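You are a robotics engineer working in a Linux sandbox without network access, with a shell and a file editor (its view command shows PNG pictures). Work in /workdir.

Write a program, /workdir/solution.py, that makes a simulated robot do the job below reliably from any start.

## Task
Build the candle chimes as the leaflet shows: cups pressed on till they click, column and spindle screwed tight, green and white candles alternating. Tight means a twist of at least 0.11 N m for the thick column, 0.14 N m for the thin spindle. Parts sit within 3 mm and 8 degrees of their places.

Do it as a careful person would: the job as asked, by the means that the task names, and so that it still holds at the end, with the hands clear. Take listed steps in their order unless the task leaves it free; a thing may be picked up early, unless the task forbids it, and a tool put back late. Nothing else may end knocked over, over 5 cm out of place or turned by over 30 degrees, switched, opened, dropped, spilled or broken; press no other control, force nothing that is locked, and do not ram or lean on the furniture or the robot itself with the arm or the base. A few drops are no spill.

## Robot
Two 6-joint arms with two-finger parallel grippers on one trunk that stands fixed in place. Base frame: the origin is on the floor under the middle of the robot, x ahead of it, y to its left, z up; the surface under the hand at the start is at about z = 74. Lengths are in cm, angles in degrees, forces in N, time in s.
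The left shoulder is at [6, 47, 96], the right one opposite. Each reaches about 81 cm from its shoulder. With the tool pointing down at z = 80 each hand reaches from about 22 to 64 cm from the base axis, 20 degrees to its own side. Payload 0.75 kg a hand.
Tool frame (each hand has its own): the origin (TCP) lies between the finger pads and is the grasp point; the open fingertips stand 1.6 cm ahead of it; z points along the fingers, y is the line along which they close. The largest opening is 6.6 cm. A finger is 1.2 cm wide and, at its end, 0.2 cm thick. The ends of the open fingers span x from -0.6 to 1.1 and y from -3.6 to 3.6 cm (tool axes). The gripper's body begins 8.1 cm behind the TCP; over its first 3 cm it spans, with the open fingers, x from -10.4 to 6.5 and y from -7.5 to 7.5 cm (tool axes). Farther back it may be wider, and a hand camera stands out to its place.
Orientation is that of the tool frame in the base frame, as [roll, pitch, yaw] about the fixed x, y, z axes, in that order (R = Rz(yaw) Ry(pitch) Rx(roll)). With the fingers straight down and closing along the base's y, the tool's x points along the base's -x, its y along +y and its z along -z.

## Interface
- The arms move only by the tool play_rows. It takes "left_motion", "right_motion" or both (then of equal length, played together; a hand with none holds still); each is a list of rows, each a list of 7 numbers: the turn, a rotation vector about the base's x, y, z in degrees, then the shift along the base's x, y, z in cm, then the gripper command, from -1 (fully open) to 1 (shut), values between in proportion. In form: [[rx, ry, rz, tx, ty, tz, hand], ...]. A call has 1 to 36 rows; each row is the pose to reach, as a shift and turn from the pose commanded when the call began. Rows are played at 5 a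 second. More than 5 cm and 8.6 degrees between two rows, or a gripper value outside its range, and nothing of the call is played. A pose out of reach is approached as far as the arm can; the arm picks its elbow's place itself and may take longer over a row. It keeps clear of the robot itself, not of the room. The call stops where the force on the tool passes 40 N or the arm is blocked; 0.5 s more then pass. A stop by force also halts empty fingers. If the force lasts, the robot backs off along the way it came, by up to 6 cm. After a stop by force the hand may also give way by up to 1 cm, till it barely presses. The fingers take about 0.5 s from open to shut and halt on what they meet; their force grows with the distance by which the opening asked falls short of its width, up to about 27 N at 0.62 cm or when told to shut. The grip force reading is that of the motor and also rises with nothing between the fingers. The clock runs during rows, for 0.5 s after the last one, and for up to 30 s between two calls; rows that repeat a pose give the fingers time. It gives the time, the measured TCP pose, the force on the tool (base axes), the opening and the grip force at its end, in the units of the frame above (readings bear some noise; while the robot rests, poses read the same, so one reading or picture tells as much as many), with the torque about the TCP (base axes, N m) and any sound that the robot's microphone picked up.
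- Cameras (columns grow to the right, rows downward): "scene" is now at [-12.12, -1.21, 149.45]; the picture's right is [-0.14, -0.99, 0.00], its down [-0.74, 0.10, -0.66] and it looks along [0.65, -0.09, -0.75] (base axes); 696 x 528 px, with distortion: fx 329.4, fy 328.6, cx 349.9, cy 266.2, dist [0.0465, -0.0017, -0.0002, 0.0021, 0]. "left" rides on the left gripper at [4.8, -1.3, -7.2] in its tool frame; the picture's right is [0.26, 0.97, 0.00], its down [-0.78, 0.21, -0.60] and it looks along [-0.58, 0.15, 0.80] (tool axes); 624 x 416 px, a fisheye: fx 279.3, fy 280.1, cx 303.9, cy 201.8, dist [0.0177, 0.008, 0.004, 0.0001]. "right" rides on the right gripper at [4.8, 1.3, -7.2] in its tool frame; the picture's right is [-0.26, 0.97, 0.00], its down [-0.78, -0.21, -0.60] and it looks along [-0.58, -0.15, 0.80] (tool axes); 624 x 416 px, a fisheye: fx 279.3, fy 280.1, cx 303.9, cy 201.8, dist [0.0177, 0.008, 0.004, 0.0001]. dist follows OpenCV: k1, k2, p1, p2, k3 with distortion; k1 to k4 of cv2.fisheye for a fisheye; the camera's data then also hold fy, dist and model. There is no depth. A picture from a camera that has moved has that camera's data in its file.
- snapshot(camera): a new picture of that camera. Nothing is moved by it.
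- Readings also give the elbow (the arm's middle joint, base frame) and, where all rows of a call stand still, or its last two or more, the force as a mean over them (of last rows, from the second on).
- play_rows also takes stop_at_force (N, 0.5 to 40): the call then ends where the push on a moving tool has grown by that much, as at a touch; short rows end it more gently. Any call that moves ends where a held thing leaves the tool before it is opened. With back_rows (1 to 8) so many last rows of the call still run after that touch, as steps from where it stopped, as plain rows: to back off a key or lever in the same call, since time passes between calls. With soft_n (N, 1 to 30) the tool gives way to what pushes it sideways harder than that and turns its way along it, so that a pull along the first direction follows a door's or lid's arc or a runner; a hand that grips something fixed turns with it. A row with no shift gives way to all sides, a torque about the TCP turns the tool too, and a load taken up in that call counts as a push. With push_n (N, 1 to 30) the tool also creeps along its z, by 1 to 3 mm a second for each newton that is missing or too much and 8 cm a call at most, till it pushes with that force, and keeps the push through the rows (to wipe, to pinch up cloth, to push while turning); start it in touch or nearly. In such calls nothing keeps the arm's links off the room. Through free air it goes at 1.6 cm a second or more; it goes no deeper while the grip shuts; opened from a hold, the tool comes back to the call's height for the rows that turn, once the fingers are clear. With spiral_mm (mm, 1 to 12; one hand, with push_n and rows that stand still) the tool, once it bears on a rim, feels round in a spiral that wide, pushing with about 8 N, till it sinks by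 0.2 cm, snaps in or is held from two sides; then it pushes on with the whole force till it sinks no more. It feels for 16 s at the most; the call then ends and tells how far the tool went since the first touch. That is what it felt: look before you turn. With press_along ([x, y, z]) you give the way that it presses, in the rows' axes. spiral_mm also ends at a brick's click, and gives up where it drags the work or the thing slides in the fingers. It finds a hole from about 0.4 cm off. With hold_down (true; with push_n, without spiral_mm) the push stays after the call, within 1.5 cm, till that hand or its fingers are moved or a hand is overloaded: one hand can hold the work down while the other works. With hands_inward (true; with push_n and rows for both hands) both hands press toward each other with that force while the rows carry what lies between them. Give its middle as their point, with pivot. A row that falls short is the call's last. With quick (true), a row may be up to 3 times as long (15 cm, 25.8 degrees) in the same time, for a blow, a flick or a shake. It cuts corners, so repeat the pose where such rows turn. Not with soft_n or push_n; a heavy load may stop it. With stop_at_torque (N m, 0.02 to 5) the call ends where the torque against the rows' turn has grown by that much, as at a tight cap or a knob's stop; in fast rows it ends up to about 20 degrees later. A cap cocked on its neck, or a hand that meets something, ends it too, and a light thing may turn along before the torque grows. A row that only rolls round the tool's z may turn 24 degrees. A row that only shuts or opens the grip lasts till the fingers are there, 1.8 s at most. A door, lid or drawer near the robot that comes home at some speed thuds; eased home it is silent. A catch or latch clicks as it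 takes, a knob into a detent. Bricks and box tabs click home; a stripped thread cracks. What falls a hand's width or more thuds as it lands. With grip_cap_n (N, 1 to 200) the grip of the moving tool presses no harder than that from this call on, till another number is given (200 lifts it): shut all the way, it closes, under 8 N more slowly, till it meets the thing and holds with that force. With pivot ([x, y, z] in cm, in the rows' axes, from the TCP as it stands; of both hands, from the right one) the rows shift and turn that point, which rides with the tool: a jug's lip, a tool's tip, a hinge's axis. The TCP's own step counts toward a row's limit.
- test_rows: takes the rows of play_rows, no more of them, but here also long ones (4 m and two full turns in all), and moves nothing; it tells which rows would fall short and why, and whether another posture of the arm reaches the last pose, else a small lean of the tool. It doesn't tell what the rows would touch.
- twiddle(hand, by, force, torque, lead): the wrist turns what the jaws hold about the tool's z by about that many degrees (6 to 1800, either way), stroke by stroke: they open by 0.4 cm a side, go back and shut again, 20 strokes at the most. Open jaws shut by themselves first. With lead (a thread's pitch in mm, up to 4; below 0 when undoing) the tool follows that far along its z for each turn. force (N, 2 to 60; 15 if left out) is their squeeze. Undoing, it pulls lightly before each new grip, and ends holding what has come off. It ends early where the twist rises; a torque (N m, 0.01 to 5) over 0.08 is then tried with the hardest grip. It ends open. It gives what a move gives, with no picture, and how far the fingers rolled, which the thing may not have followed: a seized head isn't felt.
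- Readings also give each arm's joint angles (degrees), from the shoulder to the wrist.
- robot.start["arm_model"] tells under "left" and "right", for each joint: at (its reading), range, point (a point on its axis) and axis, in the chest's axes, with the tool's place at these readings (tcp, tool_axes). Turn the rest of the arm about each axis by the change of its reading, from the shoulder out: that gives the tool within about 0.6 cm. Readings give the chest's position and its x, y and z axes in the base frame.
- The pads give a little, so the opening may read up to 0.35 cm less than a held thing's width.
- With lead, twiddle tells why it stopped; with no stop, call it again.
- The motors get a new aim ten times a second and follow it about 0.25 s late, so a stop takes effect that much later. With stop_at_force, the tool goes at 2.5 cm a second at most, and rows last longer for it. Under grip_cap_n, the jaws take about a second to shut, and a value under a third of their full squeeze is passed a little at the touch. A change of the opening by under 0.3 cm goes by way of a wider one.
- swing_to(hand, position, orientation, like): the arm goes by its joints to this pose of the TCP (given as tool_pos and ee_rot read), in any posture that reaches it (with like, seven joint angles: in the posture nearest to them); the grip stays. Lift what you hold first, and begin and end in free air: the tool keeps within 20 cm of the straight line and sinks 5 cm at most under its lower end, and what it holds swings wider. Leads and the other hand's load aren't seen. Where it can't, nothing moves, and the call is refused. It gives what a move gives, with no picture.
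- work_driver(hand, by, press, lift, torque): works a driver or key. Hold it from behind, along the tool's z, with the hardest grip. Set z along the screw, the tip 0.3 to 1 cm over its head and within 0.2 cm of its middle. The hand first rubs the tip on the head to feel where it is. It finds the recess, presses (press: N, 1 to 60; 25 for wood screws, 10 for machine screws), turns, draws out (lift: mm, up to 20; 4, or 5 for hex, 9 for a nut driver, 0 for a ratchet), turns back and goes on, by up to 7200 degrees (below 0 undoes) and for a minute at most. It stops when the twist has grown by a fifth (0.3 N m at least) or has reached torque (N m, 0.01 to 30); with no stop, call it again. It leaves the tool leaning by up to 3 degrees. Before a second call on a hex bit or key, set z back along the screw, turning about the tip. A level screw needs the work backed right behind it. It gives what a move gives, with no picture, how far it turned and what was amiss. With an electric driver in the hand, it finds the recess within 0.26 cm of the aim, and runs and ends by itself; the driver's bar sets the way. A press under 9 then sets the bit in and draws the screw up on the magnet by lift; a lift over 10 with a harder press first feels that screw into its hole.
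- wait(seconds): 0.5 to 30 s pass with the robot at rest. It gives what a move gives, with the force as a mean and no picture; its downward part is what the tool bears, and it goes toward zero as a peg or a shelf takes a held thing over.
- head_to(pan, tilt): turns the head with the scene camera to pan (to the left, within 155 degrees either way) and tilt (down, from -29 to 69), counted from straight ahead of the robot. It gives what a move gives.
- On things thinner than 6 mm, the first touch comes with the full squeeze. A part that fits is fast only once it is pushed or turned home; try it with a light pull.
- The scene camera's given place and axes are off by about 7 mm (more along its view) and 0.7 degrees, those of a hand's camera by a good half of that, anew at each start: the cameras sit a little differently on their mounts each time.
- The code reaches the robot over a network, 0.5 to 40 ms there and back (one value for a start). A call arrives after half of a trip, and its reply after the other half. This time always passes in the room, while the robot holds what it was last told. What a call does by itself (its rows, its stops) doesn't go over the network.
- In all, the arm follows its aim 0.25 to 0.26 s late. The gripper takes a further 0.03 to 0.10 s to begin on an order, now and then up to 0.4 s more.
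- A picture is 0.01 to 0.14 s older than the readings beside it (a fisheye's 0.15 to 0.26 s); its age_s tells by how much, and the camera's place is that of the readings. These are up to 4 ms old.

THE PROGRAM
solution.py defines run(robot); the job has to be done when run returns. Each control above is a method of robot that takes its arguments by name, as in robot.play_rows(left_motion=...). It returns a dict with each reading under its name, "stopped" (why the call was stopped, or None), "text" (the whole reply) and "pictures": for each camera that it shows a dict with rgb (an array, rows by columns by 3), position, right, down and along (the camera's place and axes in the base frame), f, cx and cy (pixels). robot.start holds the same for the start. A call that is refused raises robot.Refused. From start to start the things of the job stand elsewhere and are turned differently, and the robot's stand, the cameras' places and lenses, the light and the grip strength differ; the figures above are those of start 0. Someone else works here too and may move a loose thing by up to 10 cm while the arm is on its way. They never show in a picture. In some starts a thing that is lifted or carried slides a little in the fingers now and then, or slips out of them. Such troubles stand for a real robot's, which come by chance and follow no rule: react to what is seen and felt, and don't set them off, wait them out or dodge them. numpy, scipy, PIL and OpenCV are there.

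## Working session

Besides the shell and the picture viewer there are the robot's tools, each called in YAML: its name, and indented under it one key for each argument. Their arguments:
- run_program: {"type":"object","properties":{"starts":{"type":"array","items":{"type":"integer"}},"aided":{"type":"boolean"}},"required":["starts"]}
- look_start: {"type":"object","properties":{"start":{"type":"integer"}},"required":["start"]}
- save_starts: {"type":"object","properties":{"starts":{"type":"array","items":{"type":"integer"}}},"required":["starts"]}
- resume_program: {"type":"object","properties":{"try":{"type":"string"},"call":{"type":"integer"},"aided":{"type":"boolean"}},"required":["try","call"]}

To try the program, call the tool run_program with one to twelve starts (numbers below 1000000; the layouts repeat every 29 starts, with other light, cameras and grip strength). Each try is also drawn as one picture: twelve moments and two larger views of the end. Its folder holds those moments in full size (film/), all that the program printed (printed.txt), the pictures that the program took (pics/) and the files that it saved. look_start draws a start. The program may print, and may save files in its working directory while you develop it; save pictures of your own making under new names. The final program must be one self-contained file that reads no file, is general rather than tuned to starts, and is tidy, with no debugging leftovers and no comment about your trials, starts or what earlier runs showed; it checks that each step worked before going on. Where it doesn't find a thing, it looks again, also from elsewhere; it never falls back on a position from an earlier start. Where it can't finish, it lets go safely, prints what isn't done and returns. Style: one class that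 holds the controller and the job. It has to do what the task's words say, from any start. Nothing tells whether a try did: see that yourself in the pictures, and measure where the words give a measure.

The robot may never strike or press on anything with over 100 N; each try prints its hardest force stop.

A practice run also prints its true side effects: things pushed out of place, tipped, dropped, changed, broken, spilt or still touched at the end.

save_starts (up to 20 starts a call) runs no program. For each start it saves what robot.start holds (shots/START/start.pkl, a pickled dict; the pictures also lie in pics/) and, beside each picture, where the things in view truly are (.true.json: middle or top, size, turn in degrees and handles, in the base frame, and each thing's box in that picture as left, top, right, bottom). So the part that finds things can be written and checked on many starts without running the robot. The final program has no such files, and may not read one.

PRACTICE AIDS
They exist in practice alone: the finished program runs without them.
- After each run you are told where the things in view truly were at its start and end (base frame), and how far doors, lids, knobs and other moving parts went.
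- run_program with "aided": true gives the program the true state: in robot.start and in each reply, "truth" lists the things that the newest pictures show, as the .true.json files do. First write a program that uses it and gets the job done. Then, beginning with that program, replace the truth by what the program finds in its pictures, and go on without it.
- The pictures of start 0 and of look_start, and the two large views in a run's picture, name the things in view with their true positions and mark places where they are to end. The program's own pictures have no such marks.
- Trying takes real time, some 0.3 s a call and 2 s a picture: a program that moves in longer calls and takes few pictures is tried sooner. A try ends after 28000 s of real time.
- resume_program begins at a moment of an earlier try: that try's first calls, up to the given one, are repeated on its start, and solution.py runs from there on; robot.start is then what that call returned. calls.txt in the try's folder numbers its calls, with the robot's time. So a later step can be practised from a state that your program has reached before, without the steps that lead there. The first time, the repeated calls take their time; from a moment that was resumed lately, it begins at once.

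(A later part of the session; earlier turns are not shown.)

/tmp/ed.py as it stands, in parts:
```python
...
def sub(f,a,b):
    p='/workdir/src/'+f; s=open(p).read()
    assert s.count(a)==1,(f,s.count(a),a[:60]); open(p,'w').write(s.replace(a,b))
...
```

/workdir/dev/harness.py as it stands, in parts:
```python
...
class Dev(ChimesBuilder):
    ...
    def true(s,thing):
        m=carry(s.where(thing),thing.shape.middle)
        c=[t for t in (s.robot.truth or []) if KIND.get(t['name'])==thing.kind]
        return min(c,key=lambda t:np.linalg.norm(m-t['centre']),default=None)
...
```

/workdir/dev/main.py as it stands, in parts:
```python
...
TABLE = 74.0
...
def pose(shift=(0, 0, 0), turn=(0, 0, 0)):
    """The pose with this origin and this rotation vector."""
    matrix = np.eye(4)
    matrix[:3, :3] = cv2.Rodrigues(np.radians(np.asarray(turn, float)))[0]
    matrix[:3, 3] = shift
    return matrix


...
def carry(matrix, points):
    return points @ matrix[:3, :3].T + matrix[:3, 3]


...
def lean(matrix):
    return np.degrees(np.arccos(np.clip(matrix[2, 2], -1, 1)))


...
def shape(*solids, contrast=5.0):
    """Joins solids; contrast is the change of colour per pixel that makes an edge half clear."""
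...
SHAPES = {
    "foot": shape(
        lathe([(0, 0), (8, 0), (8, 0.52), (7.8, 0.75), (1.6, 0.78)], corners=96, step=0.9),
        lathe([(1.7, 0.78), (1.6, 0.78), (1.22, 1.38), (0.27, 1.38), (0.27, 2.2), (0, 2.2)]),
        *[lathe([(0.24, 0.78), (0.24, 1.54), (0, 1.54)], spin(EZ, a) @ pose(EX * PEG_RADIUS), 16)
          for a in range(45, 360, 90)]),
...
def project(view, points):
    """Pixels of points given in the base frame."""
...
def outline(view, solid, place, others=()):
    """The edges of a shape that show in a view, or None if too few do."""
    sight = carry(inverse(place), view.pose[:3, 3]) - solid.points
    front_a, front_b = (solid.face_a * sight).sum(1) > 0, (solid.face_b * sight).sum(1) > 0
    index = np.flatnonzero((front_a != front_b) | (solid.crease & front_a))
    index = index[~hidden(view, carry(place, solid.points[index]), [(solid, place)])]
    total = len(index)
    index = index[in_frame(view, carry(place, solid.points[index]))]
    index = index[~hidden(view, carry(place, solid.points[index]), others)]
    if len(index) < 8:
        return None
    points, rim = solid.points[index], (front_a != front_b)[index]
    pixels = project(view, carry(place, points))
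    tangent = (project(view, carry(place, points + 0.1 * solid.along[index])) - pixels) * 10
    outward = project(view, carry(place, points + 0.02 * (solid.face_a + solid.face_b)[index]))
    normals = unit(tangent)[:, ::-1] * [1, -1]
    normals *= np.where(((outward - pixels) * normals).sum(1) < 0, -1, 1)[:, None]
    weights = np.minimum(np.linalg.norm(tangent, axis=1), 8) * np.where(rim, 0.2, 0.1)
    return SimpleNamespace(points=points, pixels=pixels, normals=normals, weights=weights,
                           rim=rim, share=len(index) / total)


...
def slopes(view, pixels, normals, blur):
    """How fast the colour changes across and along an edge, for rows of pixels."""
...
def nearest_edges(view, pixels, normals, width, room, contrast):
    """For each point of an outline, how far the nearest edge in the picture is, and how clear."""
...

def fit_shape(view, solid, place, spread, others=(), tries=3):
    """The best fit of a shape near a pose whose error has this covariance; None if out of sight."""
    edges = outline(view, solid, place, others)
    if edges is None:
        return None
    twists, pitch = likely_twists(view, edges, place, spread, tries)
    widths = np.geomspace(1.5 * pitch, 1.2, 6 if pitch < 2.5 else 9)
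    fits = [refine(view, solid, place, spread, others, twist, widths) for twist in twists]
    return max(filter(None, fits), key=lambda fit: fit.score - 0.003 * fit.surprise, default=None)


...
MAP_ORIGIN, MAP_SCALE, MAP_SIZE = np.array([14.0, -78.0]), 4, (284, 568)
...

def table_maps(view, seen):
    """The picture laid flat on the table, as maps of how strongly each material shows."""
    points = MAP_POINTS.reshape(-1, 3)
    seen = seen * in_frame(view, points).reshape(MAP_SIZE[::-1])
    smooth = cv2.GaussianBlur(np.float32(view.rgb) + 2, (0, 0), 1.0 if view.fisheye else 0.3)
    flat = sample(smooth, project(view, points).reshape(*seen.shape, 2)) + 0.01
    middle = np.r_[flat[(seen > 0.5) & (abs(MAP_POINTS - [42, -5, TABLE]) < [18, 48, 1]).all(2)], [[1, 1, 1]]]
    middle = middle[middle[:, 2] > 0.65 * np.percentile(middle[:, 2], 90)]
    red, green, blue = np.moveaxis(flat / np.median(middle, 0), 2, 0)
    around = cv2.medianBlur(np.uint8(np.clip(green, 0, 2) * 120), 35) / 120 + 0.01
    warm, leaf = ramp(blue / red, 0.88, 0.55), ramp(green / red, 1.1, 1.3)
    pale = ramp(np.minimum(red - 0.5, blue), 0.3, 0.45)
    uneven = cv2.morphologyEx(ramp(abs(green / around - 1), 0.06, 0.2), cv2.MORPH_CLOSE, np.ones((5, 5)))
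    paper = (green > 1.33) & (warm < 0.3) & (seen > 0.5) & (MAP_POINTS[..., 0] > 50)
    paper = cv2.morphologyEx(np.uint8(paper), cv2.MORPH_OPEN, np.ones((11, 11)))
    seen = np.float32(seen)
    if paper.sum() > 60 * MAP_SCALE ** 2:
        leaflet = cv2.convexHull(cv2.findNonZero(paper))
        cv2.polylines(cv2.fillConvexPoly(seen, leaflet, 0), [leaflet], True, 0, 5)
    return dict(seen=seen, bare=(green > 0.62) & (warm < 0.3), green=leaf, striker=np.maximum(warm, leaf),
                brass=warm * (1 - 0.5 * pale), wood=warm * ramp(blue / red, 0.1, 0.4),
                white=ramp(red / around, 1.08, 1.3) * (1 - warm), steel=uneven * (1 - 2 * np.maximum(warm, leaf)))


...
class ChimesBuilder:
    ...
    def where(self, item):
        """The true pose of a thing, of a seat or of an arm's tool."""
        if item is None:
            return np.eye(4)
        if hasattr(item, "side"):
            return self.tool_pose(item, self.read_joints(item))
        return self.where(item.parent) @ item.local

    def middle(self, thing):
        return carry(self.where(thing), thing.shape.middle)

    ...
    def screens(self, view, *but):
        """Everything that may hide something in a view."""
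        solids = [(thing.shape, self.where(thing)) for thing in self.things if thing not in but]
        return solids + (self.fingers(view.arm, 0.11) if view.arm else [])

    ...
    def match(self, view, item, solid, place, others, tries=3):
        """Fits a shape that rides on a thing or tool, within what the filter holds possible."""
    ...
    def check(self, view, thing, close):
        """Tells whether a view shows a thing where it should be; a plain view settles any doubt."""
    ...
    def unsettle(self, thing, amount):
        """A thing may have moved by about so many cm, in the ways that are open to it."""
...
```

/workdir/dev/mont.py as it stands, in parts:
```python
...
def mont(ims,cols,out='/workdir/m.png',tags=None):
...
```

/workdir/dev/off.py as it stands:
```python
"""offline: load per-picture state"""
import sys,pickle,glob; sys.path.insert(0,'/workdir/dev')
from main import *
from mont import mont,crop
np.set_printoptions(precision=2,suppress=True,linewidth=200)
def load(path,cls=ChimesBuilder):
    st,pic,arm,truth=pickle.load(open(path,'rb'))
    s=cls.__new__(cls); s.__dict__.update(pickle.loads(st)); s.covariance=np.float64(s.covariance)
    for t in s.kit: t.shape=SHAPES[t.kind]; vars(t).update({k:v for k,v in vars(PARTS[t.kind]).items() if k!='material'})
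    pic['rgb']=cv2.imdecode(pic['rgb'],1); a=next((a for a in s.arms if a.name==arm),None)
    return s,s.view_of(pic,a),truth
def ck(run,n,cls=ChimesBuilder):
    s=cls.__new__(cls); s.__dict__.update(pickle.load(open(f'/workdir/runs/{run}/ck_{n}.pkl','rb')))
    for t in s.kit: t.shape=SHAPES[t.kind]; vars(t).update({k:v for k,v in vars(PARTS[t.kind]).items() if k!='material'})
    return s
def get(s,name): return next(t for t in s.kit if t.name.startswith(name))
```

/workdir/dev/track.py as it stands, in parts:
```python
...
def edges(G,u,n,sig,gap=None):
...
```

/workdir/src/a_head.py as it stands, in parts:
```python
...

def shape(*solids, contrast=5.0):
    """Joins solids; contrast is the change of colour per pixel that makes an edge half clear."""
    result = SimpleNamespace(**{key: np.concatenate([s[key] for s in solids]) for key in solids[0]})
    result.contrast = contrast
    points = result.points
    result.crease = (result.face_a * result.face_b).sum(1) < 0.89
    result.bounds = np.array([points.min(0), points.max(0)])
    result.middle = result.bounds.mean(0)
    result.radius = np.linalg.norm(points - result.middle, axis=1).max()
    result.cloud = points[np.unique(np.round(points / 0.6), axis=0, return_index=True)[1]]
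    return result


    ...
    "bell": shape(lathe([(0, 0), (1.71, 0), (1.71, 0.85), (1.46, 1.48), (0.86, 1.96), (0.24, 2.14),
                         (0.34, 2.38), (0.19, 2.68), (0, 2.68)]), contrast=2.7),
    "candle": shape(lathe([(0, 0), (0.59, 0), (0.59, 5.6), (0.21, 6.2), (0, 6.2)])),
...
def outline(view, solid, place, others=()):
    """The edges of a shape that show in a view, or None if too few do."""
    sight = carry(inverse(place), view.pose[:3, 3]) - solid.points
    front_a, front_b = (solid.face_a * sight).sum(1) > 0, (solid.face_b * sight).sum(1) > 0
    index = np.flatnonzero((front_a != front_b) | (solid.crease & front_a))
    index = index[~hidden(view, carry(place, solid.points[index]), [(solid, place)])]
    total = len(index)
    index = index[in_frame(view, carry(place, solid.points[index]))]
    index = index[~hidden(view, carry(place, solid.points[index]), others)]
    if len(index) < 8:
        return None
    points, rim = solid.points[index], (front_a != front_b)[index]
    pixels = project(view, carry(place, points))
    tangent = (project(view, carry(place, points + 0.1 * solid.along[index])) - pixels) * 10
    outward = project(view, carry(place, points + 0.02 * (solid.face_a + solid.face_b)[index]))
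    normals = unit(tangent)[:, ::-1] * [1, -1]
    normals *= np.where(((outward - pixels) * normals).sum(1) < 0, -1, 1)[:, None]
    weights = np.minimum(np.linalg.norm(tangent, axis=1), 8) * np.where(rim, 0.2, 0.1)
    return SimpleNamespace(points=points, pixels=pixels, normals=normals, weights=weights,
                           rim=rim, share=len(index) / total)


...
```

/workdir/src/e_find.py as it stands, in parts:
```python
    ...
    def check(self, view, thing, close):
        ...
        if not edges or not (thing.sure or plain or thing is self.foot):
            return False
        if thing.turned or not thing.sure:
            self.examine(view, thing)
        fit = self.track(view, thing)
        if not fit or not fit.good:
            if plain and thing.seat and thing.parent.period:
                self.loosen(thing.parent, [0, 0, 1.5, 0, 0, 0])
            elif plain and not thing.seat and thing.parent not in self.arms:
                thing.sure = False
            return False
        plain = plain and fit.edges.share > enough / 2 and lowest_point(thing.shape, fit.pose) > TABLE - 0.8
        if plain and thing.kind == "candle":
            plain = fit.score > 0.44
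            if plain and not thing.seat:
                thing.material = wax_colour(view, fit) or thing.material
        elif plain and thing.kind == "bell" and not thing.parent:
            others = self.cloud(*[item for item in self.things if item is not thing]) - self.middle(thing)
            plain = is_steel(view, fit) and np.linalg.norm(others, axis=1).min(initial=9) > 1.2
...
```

```bash
cd /workdir/dev; export OMP_NUM_THREADS=1; cat mont.py; cat > t18.py <<'E'
from off import *
ims=[]
for n in (8,17,19,25,27):
    s,v,tr=load(f'/workdir/runs/045_start69/ov/{n:04d}.pkl') if False else load(glob.glob(f'/workdir/runs/045_start69*/ov/{n:04d}.pkl')[0])
    b=get(s,'bell 1')
    for t in s.things:
        if t is not b and np.linalg.norm(s.middle(t)-v.pose[:3,3])<38: s.check(v,t,False)
    row=[]
    for c in (2.7,2.0,1.5,1.0):
        b.shape.contrast=c
        f=s.match(v,b,b.shape,s.where(b),s.screens(v,b)); row.append(round(f.score,2))
    b.shape.contrast=2.7
    f=s.match(v,b,b.shape,s.where(b),s.screens(v,b))
    P=project(v,carry(f.pose,f.edges.points)); c=P.mean(0); r=np.linalg.norm(P-c,axis=1).max()*1.4
    z=300/(2*r); M=np.float32([[z,0,150-z*c[0]],[0,z,150-z*c[1]]]); im=cv2.warpAffine(v.rgb,M,(300,300),flags=cv2.INTER_CUBIC)
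    off,cl=nearest_edges(v,P,f.edges.normals,1.2,(np.full(len(P),-9.),np.full(len(P),9.)),2.7)
    for p,o,k in zip(P,off,cl):
        q=np.int32((p-c)*z+150); k=k*(abs(o)<1.2); cv2.circle(im,tuple(map(int,q)),2,(int(255*(1-k)),int(255*k),0),-1)
    ims.append(im); print(n,row,r, 'noise',np.median(np.abs(v.slopes[1][0][...,0])))
cv2.imwrite('/workdir/m.png',np.hstack(ims)[...,::-1])
E
python3 t18.py
```

```text
import pickle,sys,glob,numpy as np,cv2
def last(): return sorted(glob.glob('/workdir/runs/*'))[-1]
def load(r=None):
    d=last() if r is None else glob.glob(f'/workdir/runs/{int(r):03d}_*')[0]
    return pickle.load(open(d+'/log.pkl','rb'))
def mont(ims,cols,out='/workdir/m.png',tags=None):
    h=max(i.shape[0] for i in ims);w=max(i.shape[1] for i in ims);rows=-(-len(ims)//cols)
    M=np.zeros((rows*h,cols*w,3),np.uint8)
    for k,i in enumerate(ims):
        i=np.ascontiguousarray(i)
        if i.ndim==2: i=cv2.cvtColor(i,cv2.COLOR_GRAY2RGB)
        if tags: cv2.putText(i,str(tags[k]),(3,14),0,.45,(255,0,255),1)
        M[k//cols*h:k//cols*h+i.shape[0],k%cols*w:k%cols*w+i.shape[1]]=i
    cv2.imwrite(out,M[...,::-1])
def crop(im,c,w,h,s,flip=True):
    A=np.array([[1/s,0,c[0]-w/2],[0,1/s,c[1]-h/2]])
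    o=cv2.warpAffine(im,A,(int(w*s),int(h*s)),flags=cv2.INTER_CUBIC|cv2.WARP_INVERSE_MAP)
    return o[::-1,::-1].copy() if flip else o
8 [np.float64(0.55), np.float64(0.58), np.float64(0.6), np.float64(0.62)] 40.529480365681806 noise 0.40046597
17 [np.float64(0.17), np.float64(0.2), np.float64(0.21), np.float64(0.24)] 41.36070336684048 noise 0.503523
19 [np.float64(0.37), np.float64(0.39), np.float64(0.35), np.float64(0.36)] 37.88226399599824 noise 0.57170796
25 [np.float64(0.3), np.float64(0.54), np.float64(0.65), np.float64(0.72)] 36.7267013233001 noise 0.5158687
27 [np.float64(0.19), np.float64(0.28), np.float64(0.49), np.float64(0.66)] 36.5660504691573 noise 0.4765792
```

View /workdir/m.png

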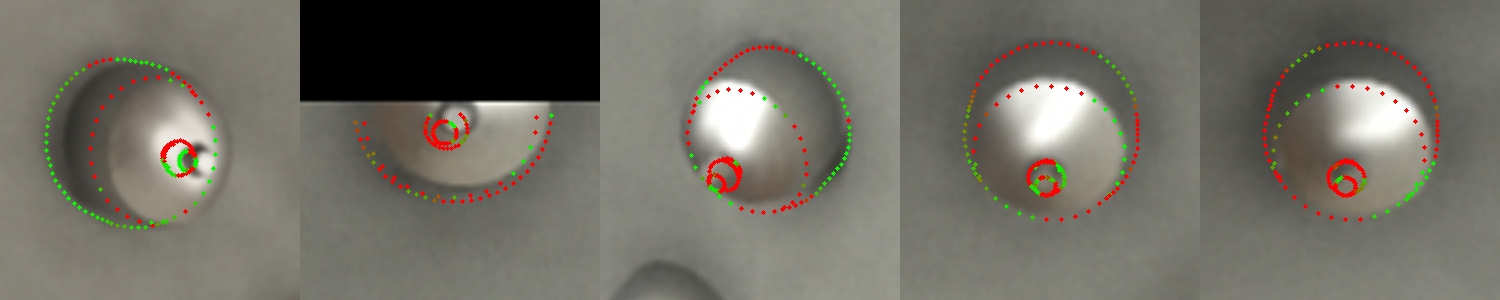

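```bash
cd /workdir/dev; export OMP_NUM_THREADS=1; cat bellfit.py; cat > t19.py <<'E'
from off import *
import re,random
random.seed(1); out=[]
for run in sorted(glob.glob('/workdir/runs/03[279]_*')+glob.glob('/workdir/runs/04*')):
    try: L=open(run+'/log.txt').read().split('\n')
    except Exception: continue
    c=[]
    for l in L:
        m=re.match(r'(\d+)\s+fit \S+\s+sc (\S+) sur \S+ vis (\S+) d (\d+) .*?(bell \d) est',l)
        if m and float(m[3])>.55 and int(m[4])<25 and float(m[2])>.15 and 'true' in l: c.append((int(m[1]),m[5],int(m[4])))
    random.shuffle(c); c=[x for x in c if x[2]<15][:3]+[x for x in c if x[2]>=15][:3]
    for n,name,d in c:
        try: s,v,tr=load(f'{run}/ov/{n:04d}.pkl')
        except Exception: continue
        b=get(s,name)
        if not any(t['name']=='bell' and np.linalg.norm(s.middle(b)-t['centre'])<1.5 for t in tr): continue
        for t in s.things:
            if t is not b and t.sure and np.linalg.norm(s.middle(t)-v.pose[:3,3])<30: t.turned=False; s.check(v,t,False)
        oth=s.screens(v,b)
        f=s.match(v,b,b.shape,s.where(b),oth)
        if f: v.slopes={}; v.arm=None; out.append((run[-11:],n,v,f.pose,[o for o in oth if np.linalg.norm(o[1][:3,3]-f.pose[:3,3])<14],f.score,d,f.spread,'held' if b.parent in s.arms else 'seat' if b.seat else 'table',s.where(b)))
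pickle.dump(out,open('/tmp/bells.pkl','wb')); print(len(out))
E
time python3 t19.py
```

```text
from off import *
import main
V=[('29',[379,381,387,391,395,399,408]),('45',[372,374,384]),('49',[37,42,58]),('38',[376,380,387,395,402,412,417,421,424])]
D=[]
for r,ns in V:
    for n in ns:
        s,v,tr=load(f'/workdir/runs/032_start{r}/ov/{n:04d}.pkl')
        t=min((t for t in s.things if t.kind=='bell'),key=lambda t:np.linalg.norm(s.middle(t)-s.where(v.arm)[:3,3]))
        o=s.screens(v,t); f=s.match(v,t,t.shape,s.where(t),o)
        D.append([v,f.pose,np.diag([2,2,0,.1,.1,.03])**2,s.fingers(v.arm,.11)])
def mk(p): return shape(lathe([(0,0),(1.71,0)]+[tuple(x) for x in p.reshape(-1,2)]+[(0,p[-1])]))
def sc(p,upd=False):
    sh=mk(p); out=[]
    for d in D:
        f=refine(d[0],sh,d[1],d[2],d[3],np.zeros(6),[2,1.5,1.2])
        if upd: d[1]=f.pose
        e=outline(d[0],sh,f.pose,d[3]); off,cl=nearest_edges(d[0],e.pixels,e.normals,1.2,(np.full(len(e.pixels),-9),np.full(len(e.pixels),9)))
        out.append(((e.weights@(cl*np.exp(-off**2/2/.7**2)))/e.weights.sum(),f.score))
    return np.array(out)
p=np.array([1.67,.75,1.42,1.48,.87,1.96,.2,2.22,.32,2.42,.17,2.68]); b=sc(p,True); b=sc(p,True); print(b.mean(0)); b=b[:,0].mean()
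for st in (.04,.04,.02,.02):
    for k in range(len(p)):
        for sg in (1,-1):
            q=p.copy(); q[k]+=sg*st; c=sc(q)[:,0].mean()
            if c>b: p,b=q,c; break
    sc(p,True); o=sc(p); b=o[:,0].mean(); print(p,o.mean(0))
print(o[:,1])
279
real	1m51.157s
user	1m44.172s
sys	0m6.877s
```

```bash
cd /workdir/dev; export OMP_NUM_THREADS=1; cat > t20.py <<'E'
from off import *
D=pickle.load(open('/tmp/bells.pkl','rb'))
import collections
for k in('table','held','seat'): print(k,np.percentile([d[5] for d in D if d[8]==k],[0,5,25,50,75,100]),sum(d[8]==k for d in D))
ims=[];tags=[]
sel=[d for d in D if d[8]=='table'][::6][:16]+[d for d in D if d[8]=='held'][::8][:8]+[d for d in D if d[8]=='seat'][::8][:8]
for d in sel:
    v,pl=d[2],d[3]; e=outline(v,SHAPES['bell'],pl,d[4])
    P=project(v,carry(pl,e.points)); c=P.mean(0); r=np.linalg.norm(P-c,axis=1).max()*1.15; S=200
    z=S/(2*r); M=np.float32([[z,0,S/2-z*c[0]],[0,z,S/2-z*c[1]]]); im=cv2.warpAffine(v.rgb,M,(S,S),flags=cv2.INTER_CUBIC)
    for p in P: q=np.int32((p-c)*z+S/2+.5); cv2.circle(im,tuple(map(int,q)),1,(255,0,0),-1)
    ims.append(im); tags.append('%.2f %d'%(d[5],d[6]))
mont(ims,8,tags=tags)
E
python3 t20.py
```

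```text
table [0.17 0.4  0.52 0.6  0.67 0.82] 138
held [0.27 0.49 0.61 0.72 0.78 0.89] 52
seat [0.38 0.54 0.69 0.75 0.81 0.89] 89
```

View /workdir/m.png

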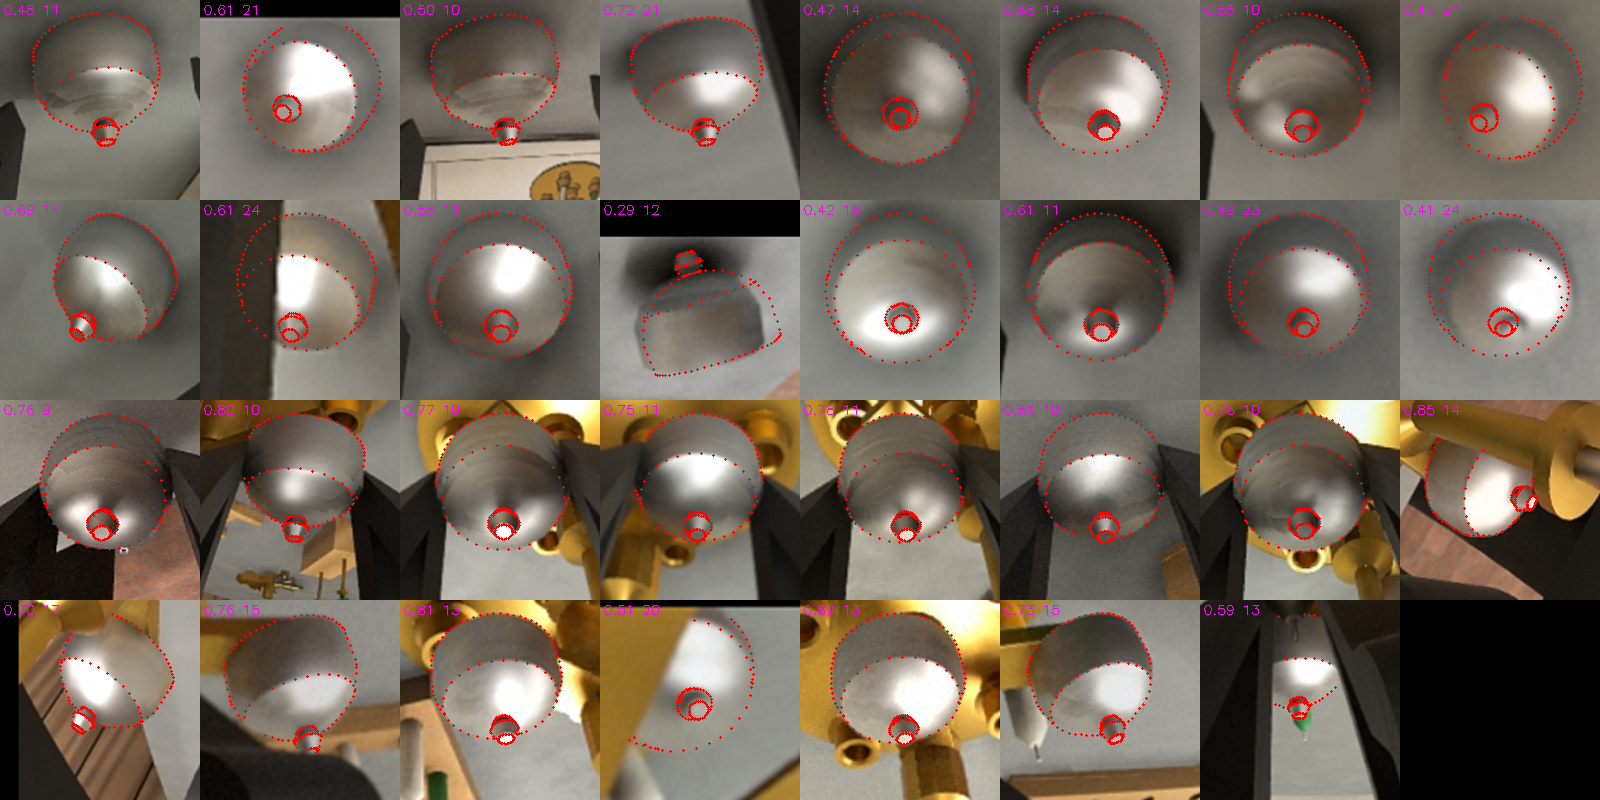

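```bash
cd /workdir/dev; export OMP_NUM_THREADS=1; cat > t18.py <<'E'
from off import *
for n in (8,15,17,19,25,27):
    s,v,tr=load(glob.glob(f'/workdir/runs/045_start69*/ov/{n:04d}.pkl')[0])
    b=get(s,'bell 1')
    for t in s.things:
        if t is not b and np.linalg.norm(s.middle(t)-v.pose[:3,3])<38: s.check(v,t,False)
    s.unsettle(b,0.4)
    for c in (2.7,2.0):
        b.shape.contrast=c
        f=s.match(v,b,b.shape,s.where(b),s.screens(v,b)); print(n,c,'%.2f'%f.score,f.pose[:2,3],end=' | ')
    print()
E
python3 t18.py
cat > t21.py <<'E'
from off import *
import main
D=[d for d in pickle.load(open('/tmp/bells.pkl','rb')) if d[8]=='table' and d[5]>.45 and lean(d[3])<5]
src=open('main.py').read()
rng=np.random.default_rng(0); T=rng.normal(size=(len(D),2))*.35
for name,a,b,c in (('now','','',2.7),('c2','','',2.0),('even','np.where(rim, 0.2, 0.1)','np.where(rim, 0.2, 0.2)',2.7),('even c2','np.where(rim, 0.2, 0.1)','np.where(rim, 0.2, 0.2)',2.0)):
    G={}; exec(src.replace(a,b) if a else src,G); sh=G['SHAPES']['bell']; sh.contrast=c; E=[];S=[]
    for d,t in zip(D,T):
        d[2].slopes={}
        f=G['fit_shape'](d[2],sh,pose((*t,0))@d[3],np.diag([.3,.3,.3,.45,.45,.05])**2,d[4])
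        if f: E.append(np.linalg.norm(f.pose[:2,3]-d[3][:2,3])); S.append(f.score)
        d[2].slopes={}
    E=np.array(E); print(name,len(E),(E>.12).sum(),(E>.25).sum(),np.percentile(S,[0,5,50]))
E
python3 t21.py
```

```text
8 2.7 0.55 [30.59 -0.46] | 8 2.0 0.58 [30.59 -0.47] | 
15 2.7 0.80 [30.75  0.45] | 15 2.0 0.83 [30.76  0.45] | 
17 2.7 0.44 [30.82  0.19] | 17 2.0 0.46 [30.82  0.18] | 
19 2.7 0.69 [30.93  0.37] | 19 2.0 0.73 [30.93  0.37] | 
25 2.7 0.62 [30.79  0.38] | 25 2.0 0.69 [30.79  0.38] | 
27 2.7 0.50 [30.81  0.35] | 27 2.0 0.57 [30.81  0.35] | 
now 119 6 6 [0.26 0.47 0.61]
c2 119 4 4 [0.28 0.54 0.66]
even 119 1 1 [0.25 0.52 0.64]
even c2 119 1 1 [0.27 0.57 0.7 ]
```

```bash
cd /workdir/dev; export OMP_NUM_THREADS=1; cat > /tmp/e.py <<'E'
import sys; sys.path.insert(0,'/workdir/dev')
from ed import *
sub('a_head.py','''def shape(*solids, contrast=5.0):
    """Joins solids; contrast is the change of colour per pixel that makes an edge half clear."""''','''def shape(*solids, contrast=5.0, creases=0.5):
    """Joins solids into one shape.

    An edge is half clear where the colour changes by contrast per pixel; creases tells how much
    an inner edge counts beside one on the rim.
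    """''')
sub('a_head.py','result.contrast = contrast','result.contrast, result.creases = contrast, creases')
sub('a_head.py','np.minimum(np.linalg.norm(tangent, axis=1), 8) * np.where(rim, 0.2, 0.1)','0.2 * np.minimum(np.linalg.norm(tangent, axis=1), 8) * np.where(rim, 1, solid.creases)')
sub('a_head.py','contrast=2.7)','contrast=2.5, creases=1)')
sub('e_find.py','''            elif plain and not thing.seat and thing.parent not in self.arms:
                thing.sure = False''','''            elif plain and not thing.seat and thing.parent not in self.arms:
                self.unsettle(thing, 0.4 * thing.sure)
                thing.sure = False''')
E
cat ed.py | head -20; python3 /tmp/e.py; sh build.sh; sh lg.sh 045_start76 0 200 'sight|lose|SAY|cup 4' 170 | head -30; python3 - <<'E'
import json,glob
for n in (0,1,18):
    for t in json.load(open(glob.glob(f'/workdir/shots/{n}/pics/*scene*.true.json')[0])):
        if 'leaf' in t['name']: print(t)
E
python3 sh.py 045_start76 6
```

```text
import re,sys
def sub(f,a,b):
    p='/workdir/src/'+f; s=open(p).read()
    assert s.count(a)==1,(f,s.count(a),a[:60]); open(p,'w').write(s.replace(a,b))
def fn(f,name,new):
    """replace a method/function by name"""
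    p='/workdir/src/'+f; s=open(p).read()
    m=re.search(r'^( *)(@\w+\n *)?def '+name+r'\(.*?(?=^\1(?:def |@|# ----)|^\S|\Z)',s[:],re.S|re.M)
    i=re.search(r'^( *)(@\w+\n *)?def '+name+r'\(',s,re.M); ind=i.group(1)
    rest=s[i.end():]; e=re.search(r'\n\n+(?='+ind+r'(def |@|# ----)|\S)',rest)
    end=i.end()+(e.start() if e else len(rest.rstrip('\n')))
    open(p,'w').write(s[:i.start()]+new.strip('\n')+s[end:])
5 ## sight 5s foot[33. -5.]0 cup[52. 27.]0 cup[51. 40.]0 cup[29. 12.]0 column[56. 17.]0 bar[36. -34.]0 spindle[39. -26.]0 bell[26. -31.]0 bell[24. -46.]0 candle[38. 18.]0
9 ## sight 0s cup[63. -12.]0 t=33
17 fit ok sc 0.70 sur 0.3 vis 1.00 d 25 [-0. -0.01 -0.06 0.14 0.31 -0.1 ] cup 4 est [29.37 11.68 75.4 ] yaw 0.0 lean 0.0 | true [29.4, 11.6, 75.4] 151.0 0
21 fit ok sc 0.64 sur 0.2 vis 1.00 d 28 [-0. -0.02 0. 0.02 -0.07 -0.11] cup 4 est [29.45 11.71 75.4 ] yaw 0.0 lean 0.0 | true [29.4, 11.6, 75.4] 151.0 0
40 ## take right cup 4 tilt 20 w 2.0 [68.3 57.34 54.08 0.81 49.06 -11.91] t=106
42 fit ok sc 0.78 sur 0.4 vis 1.00 d 14 [0.08 -0.07 0.01 -0.01 -0.02 -0.05] cup 4 est [29.37 11.69 75.4 ] yaw 0.0 lean 0.0 | true [29.4, 11.6, 75.4] 151.0 0
44 fit ok sc 0.74 sur 2.5 vis 1.00 d 11 [0.05 -0.06 0.02 -0.01 -0.03 -0.05] cup 4 est [29.35 11.69 75.4 ] yaw 0.0 lean 0.0 | true [29.4, 11.6, 75.4] 151.0 0
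48 fit ok sc 0.75 sur 1.1 vis 0.79 d 11 [-0.27 0.76 0.24 -0.07 -0.04 0.1 ] cup 4 est [29.25 11.65 77.76] yaw 0.3 lean 1.0 | true [29.4, 11.6, 77.8] 146.0 1
48 ## lower cup 4 on foot 1 t=115
50 fit ok sc 0.69 sur 0.1 vis 0.80 d 11 [0.16 0.07 0.05 -0.03 -0.02 0.03] cup 4 est [31.08 -5.3 79.02] yaw -10.8 lean 0.4 | true [31.1, -5.4, 78.9] 135.0 0
52 fit ok sc 0.52 sur 0.0 vis 0.80 d 11 [0.1 -0.04 0.01 0. 0.01 -0. ] cup 4 est [30.88 -5.4 77.47] yaw -11.1 lean 0.3 | true [30.9, -5.5, 77.4] 134.0 0
57 fit ok sc 0.56 sur 0.2 vis 1.00 d 13 [0.04 -0.07 0.01 -0.01 -0.02 0.03] cup 4 est [30.94 -5.31 76.21] yaw 34.2 lean 0.1 | true [30.9, -5.4, 76.2] 133.0 0
57 ## left [-0. -0. 0.01] cup 4 est [30.94 -5.31 76.21] yaw 34.2 lean 0.1 | true [30.9, -5.4, 76.2] 133.0 0 t=127
59 ## lose cup 1 est [62.16 -11.65 75.4 ] yaw 0.0 lean 0.0 | true [30.9, -5.4, 76.2] 133.0 0 t=133
59 ## SAY Trying again: cup 1 is not where it was.
63 ## sight 1s cup[70. -9.]104 t=138
76 fit ok sc 0.63 sur 0.1 vis 1.00 d 16 [0.07 0.04 0. 0. 0. -0.02] cup 4 est [30.95 -5.29 76.2 ] yaw 34.2 lean 0.1 | true [30.9, -5.4, 76.2] 133.0 0
78 fit ok sc 0.64 sur 0.1 vis 1.00 d 15 [0.05 0.02 -0.01 -0. 0.01 0. ] cup 4 est [30.95 -5.29 76.2 ] yaw 34.2 lean 0.1 | true [30.9, -5.4, 76.2] 133.0 0
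85 fit ok sc 0.57 sur 0.0 vis 0.99 d 16 [0.04 -0.02 -0.02 -0.01 -0.01 -0.01] cup 4 est [30.95 -5.29 76.19] yaw 34.3 lean 0.1 | true [30.9, -5.4, 76.2] 133.0 0
95 fit ok sc 0.52 sur 0.1 vis 1.00 d 17 [0.04 -0.04 -0.02 -0. 0.01 0.01] cup 4 est [30.92 -5.29 76.19] yaw 34.3 lean 0.2 | true [30.9, -5.4, 76.2] 133.0 0
97 fit ok sc 0.56 sur 0.1 vis 1.00 d 16 [0.04 -0. -0.01 -0. 0.02 0.01] cup 4 est [30.93 -5.28 76.19] yaw 34.3 lean 0.2 | true [30.9, -5.4, 76.2] 133.0 0
104 fit ok sc 0.55 sur 0.3 vis 1.00 d 17 [0.06 -0.01 0.04 0.02 -0. 0. ] cup 4 est [30.93 -5.28 76.19] yaw 34.2 lean 0.2 | true [30.9, -5.5, 76.2] 133.0 0
104 ## lose cup 1 est [69.6 -9.19 75.44] yaw 42.7 lean 63.7 | true [37.0, -1.3, 76.2] -47.0 0 t=208
107 ## sight 1s cup[70. -9.]104 t=222
109 ## SAY Cannot go on: no hand can bring cup 1 to its seat.
112 ## SAY Not done: cup 1, column 1, bar 1, spindle 1, bell 1, bell 2, candle 1, candle 2, candle 3, candle 4, wheel 1, striker 1, striker 2.Traceback (most recent call last):
  File "<stdin>", line 4, in <module>
TypeError: string indices must be integers, not 'str'
[ WARN:0@0.017] global loadsave.cpp:275 findDecoder imread_('/workdir/runs/045_start76/ov/0006.jpg'): can't open/read file: check file path/integrity
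Traceback (most recent call last):
  File "/workdir/dev/sh.py", line 8, in <module>
    ims=[cv2.imread(f)[...,::-1] for f in fs]
         ~~~~~~~~~~~~~^^^^^^^^^^
TypeError: 'NoneType' object is not subscriptable
```

```bash
cd /workdir/dev; export OMP_NUM_THREADS=1; cat > t22.py <<'E'
from off import *
s,v,tr=load('/workdir/runs/045_start76/ov/0005.pkl'); print([t for t in tr if 'leaf' in t['name'] or 'card' in t['name']], set(t['name'] for t in tr)); print(s.table)
a=v.rgb
ims=[a[60:400,100:640]]
for n in (9,63):
    s,v,tr=load(f'/workdir/runs/045_start76/ov/{n:04d}.pkl'); ims.append(cv2.resize(v.rgb[::-1,::-1],(510,340)))
mont(ims,3)
E
python3 t22.py
```

```text
[] {'green chime candle', 'fan wheel', 'bell', 'bell bar', 'candle cup', 'chimes foot', 'clover striker', 'thick column', 'white chime candle'}
None
```

View /workdir/m.png

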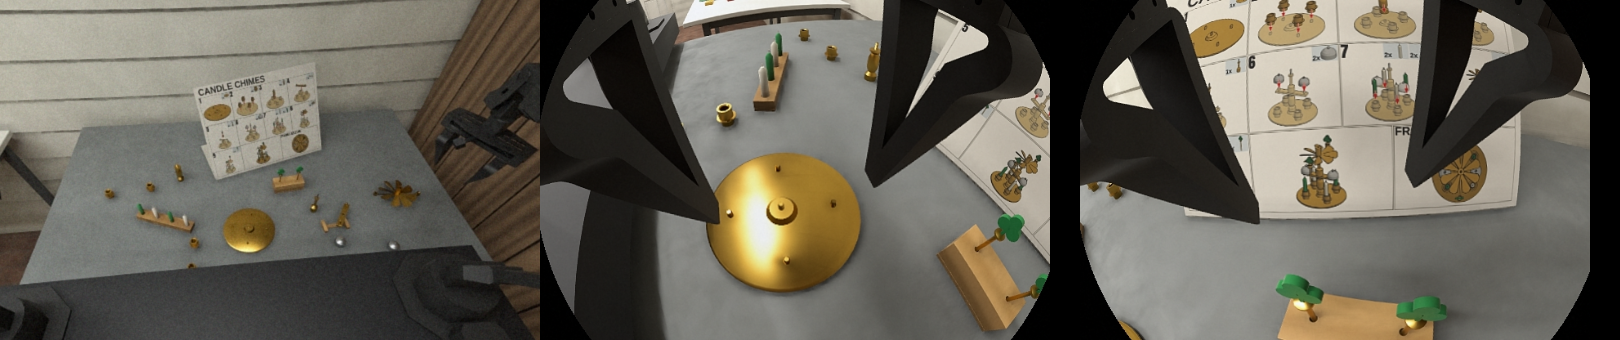

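```bash
cd /workdir; cat src/d_plan.py; ls shots | wc -l; ls shots/0 shots/0/pics
```

```text
    # ---- Choosing grasps and places ----

    def obstacles(self, *but):
        """Points on all that a hand has to keep clear of."""
        plate = [(PLATE_EDGE + 0.5 - x, y, PLATE_TOP + 0.3) for x in (0, 3, 6, 9) for y in range(-60, 61)]
        bases = [carry(arm.shoulder @ spin(EZ, yaw), [6, 0, z]) for arm in self.arms
                 for yaw in range(-90, 91, 30) for z in range(-10, 7, 2)]
        things = [thing for thing in self.kit if (thing.found or self.riders(thing)) and thing not in but]
        return np.r_[plate, bases, self.cloud(*things)]

    def strain(self, arm, tool):
        """How awkward a pose is for the arm's joints; infinite if it is out of reach."""
        joints = self.joints_for(arm, tool)
        margins = np.minimum(joints - JOINT_LOW, JOINT_HIGH - joints)
        if margins.min() < 0 or np.linalg.norm((tool - arm.shoulder)[:2, 3]) < 15:
            return np.inf
        return (max(0, 66 - joints[2]) / 20) ** 2 + max(0, 1 - margins.min() / 8) + (joints[3] / 90) ** 2

    def clearance(self, arm, tool, opening, points):
        links = link_poses(arm.side, self.joints_for(arm, tool))
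        elbow, wrist = (carry(arm.shoulder, links[k][:3, 3]) for k in (2, 4))
        return min(box_distance(hand_boxes(opening), tool, points), line_distance(elbow, wrist, points) - 5)

    def effort(self, arm, tool, opening, rise, points):
        """How hard it is to come down to a pose from rise cm above it; infinite if impossible."""
        body, tips = carry(tool, BODY_CORNERS), fingertips(tool, opening)[:, 2].min()
        if (tips < TABLE - 0.2 or body[:, 2].min() < TABLE + 0.9
                or body[:, 0].max() > max(62, tool[0, 3] + 6) or body[:, 1].min() < min(-58, tool[1, 3] - 8)):
            return np.inf
        strain = max(self.strain(arm, tool), 0.5 * self.strain(arm, raised(tool, rise)))
        if strain == np.inf:
            return strain
        gap = min(self.clearance(arm, raised(tool, lift), opening, points[points[:, 2] > tips + 0.1])
                  for lift in (0, 2.5))
        return strain + (max(0, 1.4 - gap) / 0.6) ** 2 if gap > 0.15 else np.inf

    @staticmethod
    def grasps(thing, tilts=(-30, -15, 0, 10, 20, 30, 40, 47, 54), twists=(0,)):
        """All ways to hold a thing, with the tool's pose in the thing's axes."""
        # Unless the fingers are tilted, the camera sees a slender part end-on and cannot tell its lean.
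        slender = thing.kind in ("candle", "striker")
        for grip in thing.handles:
            frame = pose((grip.offset, 0, grip.height), EX * grip.roll)
            for yaw, twist, tilt in itertools.product(grip.yaws, twists, tilts):
                slant = np.radians(abs(tilt))
                rise = 0.4 * np.cos(slant) + 0.5 * np.sin(slant) + max(0, slant - 1.2)
                pinch = PINCH - 0.17 * EX * (thing.torque > 0 and tilt == 0 and not grip.penalty)
                tool = frame @ downward(EZ * rise, yaw + twist, tilt) @ pose(-pinch)
                penalty = grip.penalty + (tilt / 45) ** 2 + 0.3 * (tilt < 0)
                yield SimpleNamespace(pose=tool, width=grip.width, tilt=round(180 - lean(tool)),
                                      penalty=penalty + slender * np.clip((20 - tilt) / 14, 0, 2.5))

    def detour(self, arm, tool):
        """A small cost for bringing an arm out and for turning its wrist to a pose."""
        return 0.3 * (arm.parked > 0) + abs(self.joints_for(arm, tool)[5] - arm.aim[5]) / 900

    def picks(self, thing):
        """The possible ways to take a thing from where it is, as (effort, arm, grasp)."""
        place, top = self.where(thing), self.cloud(thing)[:, 2].max()
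        points, result = off_axis(place, self.obstacles(thing)), []
        tilts = range(-112, 113, 4) if self.is_lying(thing) else range(-41, 55, 6)
        for grasps in (self.grasps(thing), self.grasps(thing, tilts, (-5, 0, 5))):
            for grasp, arm in itertools.product(grasps, self.arms):
                tool = place @ grasp.pose
                if abs(tool[2, 1]) < (0.56 if thing.kind == "bar" else 0.35) and tool[2, 2] < -0.5:
                    effort = self.effort(arm, tool, grasp.width + 1.6, top + 4 - tool[2, 3], points)
                    effort += 2 * abs(tool[2, 1])
                    if effort < np.inf:
                        result.append((effort + grasp.penalty + self.detour(arm, tool), arm, grasp))
            result.sort(key=lambda way: way[0])
            if result and result[0][0] < 3:
                break
        return result

    def best_turn(self, arm, grasp, seat, points, memory):
        """The least effort of bringing a thing onto a seat, and the turn about the seat for it."""
        place, options = self.where(seat), []
        points = off_axis(place, points)
        for turn, penalty in seat.turns.items():
            tool = place @ spin(EZ, turn) @ grasp.pose
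            key = (arm.side, grasp.width, *np.round(tool[:3].ravel(), 2))
            if key not in memory:
                memory[key] = self.effort(arm, tool, grasp.width + 0.9, seat.entry + 2, points)
                if memory[key] < np.inf:
                    memory[key] += self.detour(arm, tool)
            options.append((memory[key] + penalty, turn))
        return min(options)

    @staticmethod
    def is_firm(thing, grasp, seat):
        """A grip on a thin pin will do for moving a part over the table, but not for mounting it."""
        return not seat.parent or grasp.width > 0.7 * thing.handles[0].width

    def best_way(self, thing, picks, seat):
        """The best of these picks for bringing a thing onto a seat, as (effort, arm, grasp)."""
        points, memory, best = self.obstacles(thing), {}, (np.inf, None, None)
        for effort, arm, grasp in picks:
            effort += (grasp.tilt / 35) ** 2
            if grasp.tilt <= seat.tilt and effort < best[0] and self.is_firm(thing, grasp, seat):
                effort += 1.5 * self.best_turn(arm, grasp, seat, points, memory)[0]
                if effort < best[0]:
                    best = (effort, arm, grasp)
        return best

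    def table_seats(self, thing, arms, next_arm):
        """Free places on the table, with penalties, where these arms may leave a thing for the next."""
        points = self.cloud(*[item for item in self.things if item is not thing])[:, :2]
        radius, foot, options = thing.shape.bounds[1, 0], self.where(self.foot)[:3, 3], []
        work_place = foot if self.work_place is None else self.work_place
        for x in np.arange(max(27, self.table[0, 0] + 2 + radius), 54, 2):
            for y in range(-44, 41, 2):
                spot = np.array([x, y, TABLE])
                gap = min(np.linalg.norm(points - spot[:2], axis=1).min(),
                          line_distance(foot, work_place, spot[None]) - FOOT_RADIUS - 0.5) - radius
                if gap > 2:
                    first = min(self.span(arm, spot) for arm in arms)
                    options.append(((max(0, first - 56) / 7) ** 2 + (max(0, 6 - gap) / 3) ** 2
                                    + (max(0, self.span(next_arm, spot) - 48 - thing.tilt / 6) / 4) ** 2
                                    + np.linalg.norm(spot - self.middle(thing)) / 40, spot))
        chosen = []
        for penalty, spot in sorted(options, key=lambda option: option[0]):
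            if len(chosen) < 6 and all(np.linalg.norm(spot - other) > 3.9 and penalty < least + 6
                                       for least, other in chosen):
                chosen.append((penalty, spot))
        return [(penalty, self.new_seat(thing.kind, None, spot)) for penalty, spot in chosen]

    def laying_pose(self, arm, thing, seats):
        """Where to let go of a thing so that it falls upright, or else lies where it can be set up.

        That is easiest with its top pointing 60 degrees past the arm, on either side.
        """
        points, rolls, options = self.obstacles(thing), stable_rolls(thing.shape), []
        steady = 0.8 * heading((thing.shape.cloud[:, 2].mean(), thing.shape.bounds[1, 1]))
        axis = EX if abs(thing.local[1, 2]) > 0.7 else EY
        for (rank, seat), turn, tilt in itertools.product(enumerate(seats), range(0, 360, 30), range(-56, 57, 4)):
            away = unit((seat.local - arm.shoulder)[:2, 3])
            tool = downward(np.zeros(3), heading(away) + turn * (-1) ** thing.relays) @ spin(axis, tilt)
            place = tool @ thing.local
            falls = lean(place) > steady or thing.kind == "striker"
            roll = min(rolls[1:], key=lambda roll: abs(roll - lean(place))) if falls else 0
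            if not falls or turn % 180 == 60:
                lowest = min(lowest_point(thing.shape, place), fingertips(tool, 3)[:, 2].min())
                tool = seat.local @ pose([*-carry(place, thing.shape.middle)[:2], 0.1 - lowest]) @ tool
                cost = abs(roll - lean(place)) / 5 + falls * (6 + roll / 20 + 3 * place[:2, 2] @ away) + rank / 4
                options.append((cost + self.effort(arm, tool, self.opening(arm) + 1.6, 4, points), tool))
        cost, tool = min(options, key=lambda option: option[0], default=(np.inf, None))
        if cost == np.inf:
            raise LookupError(f"there is no place to put {thing.name} down")
        return tool

    @staticmethod
    def span(arm, point):
        return np.linalg.norm(point[:2] - arm.shoulder[:2, 3])

    def in_the_way(self, spot):
        """The things that the foot would meet if it slid to a spot."""
        start = self.where(self.foot)[:2, 3]
        start = start + 2.5 * unit(spot[:2] - start)
        return [thing for thing in self.things if thing is not self.foot and thing.parent is None
                and line_distance(start, spot[:2], self.cloud(thing)[:, :2]) < FOOT_RADIUS + (1.5 if thing.entry else 0.7)]

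    def choose_work_place(self):
        """Where both arms reach the foot best, without too much clearing of its way there."""
        def cost(spot, blocking):
            left, right = (self.span(arm, spot) for arm in self.arms)
            return ((max(0, min(left, right) - 52.5) / 1.6) ** 2 + (max(0, left - 52) / 3.5) ** 2
                    + (max(0, right - 54) / 4.5) ** 2 + sum(0.7 if thing.entry else np.inf for thing in blocking))

        here = self.where(self.foot)[:3, 3]
        nearest = max(30.5, self.table[0, 0] + FOOT_RADIUS - 0.5)
        spots = [np.array([x, y, TABLE]) for x in np.arange(nearest, 48, 1.5) for y in np.arange(-18, 19, 1.5)]
        options = [(cost(spot, self.in_the_way(spot)) + 0.8 + np.linalg.norm(spot - here) / 40, spot) for spot in spots]
        return min([(cost(here, []) + max(0, 29 - here[0]), here)] + options, key=lambda option: option[0])[1]
29
shots/0:
pics
start.pkl

shots/0/pics:
000_left.json
000_left.png
000_left.true.json
000_right.json
000_right.png
000_right.true.json
000_scene.json
000_scene.png
000_scene.true.json
```

```bash
cd /workdir/dev; export OMP_NUM_THREADS=1; cat > t23.py <<'E'
from off import *
import re
out={}
for run in sorted(glob.glob('/workdir/runs/0[234]*_start*')):
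    st=int(run.split('start')[1].split('_')[0])
    for p in sorted(glob.glob(run+'/ov/000[0-9].pkl'))[:2]:
        try: d=pickle.load(open(p,'rb'))
        except Exception: continue
        if d[2] is None:
            try: s,v,tr=load(p)
            except Exception as e: continue
            out[st]=(p,v); break
pickle.dump(out,open('/tmp/heads.pkl','wb')); print(len(out),sorted(set(k%29 for k in out)))
src=open('main.py').read().replace('        leaflet = cv2.convexHull(cv2.findNonZero(paper))','        leaflet = cv2.convexHull(cv2.findNonZero(paper)); H.append(leaflet)')
G={'H':[]}; exec(src,G); ims=[];tags=[]
for st,(p,v) in sorted(out.items(),key=lambda kv:kv[0]%29):
    G['H'].clear(); G['table_maps'](v,1); im=v.rgb.copy()
    if G['H']:
        h=G['H'][0][:,0]/MAP_SCALE+MAP_ORIGIN; P=project(v,np.c_[h,np.full(len(h),TABLE)]); cv2.polylines(im,[np.int32(P)],True,(255,0,0),2); tags.append('%d x%.0f'%(st,h[:,0].min()))
    else: tags.append('%d none'%st)
    ims.append(cv2.resize(im[80:320,150:560],(205,120),interpolation=cv2.INTER_AREA))
mont(ims,8,tags=tags)
E
python3 t23.py
```

```text
48 [0, 1, 2, 3, 4, 5, 6, 7, 8, 9, 10, 11, 12, 13, 14, 15, 16, 17, 18, 19, 20, 21, 22, 23, 24, 25, 26, 27, 28]
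```

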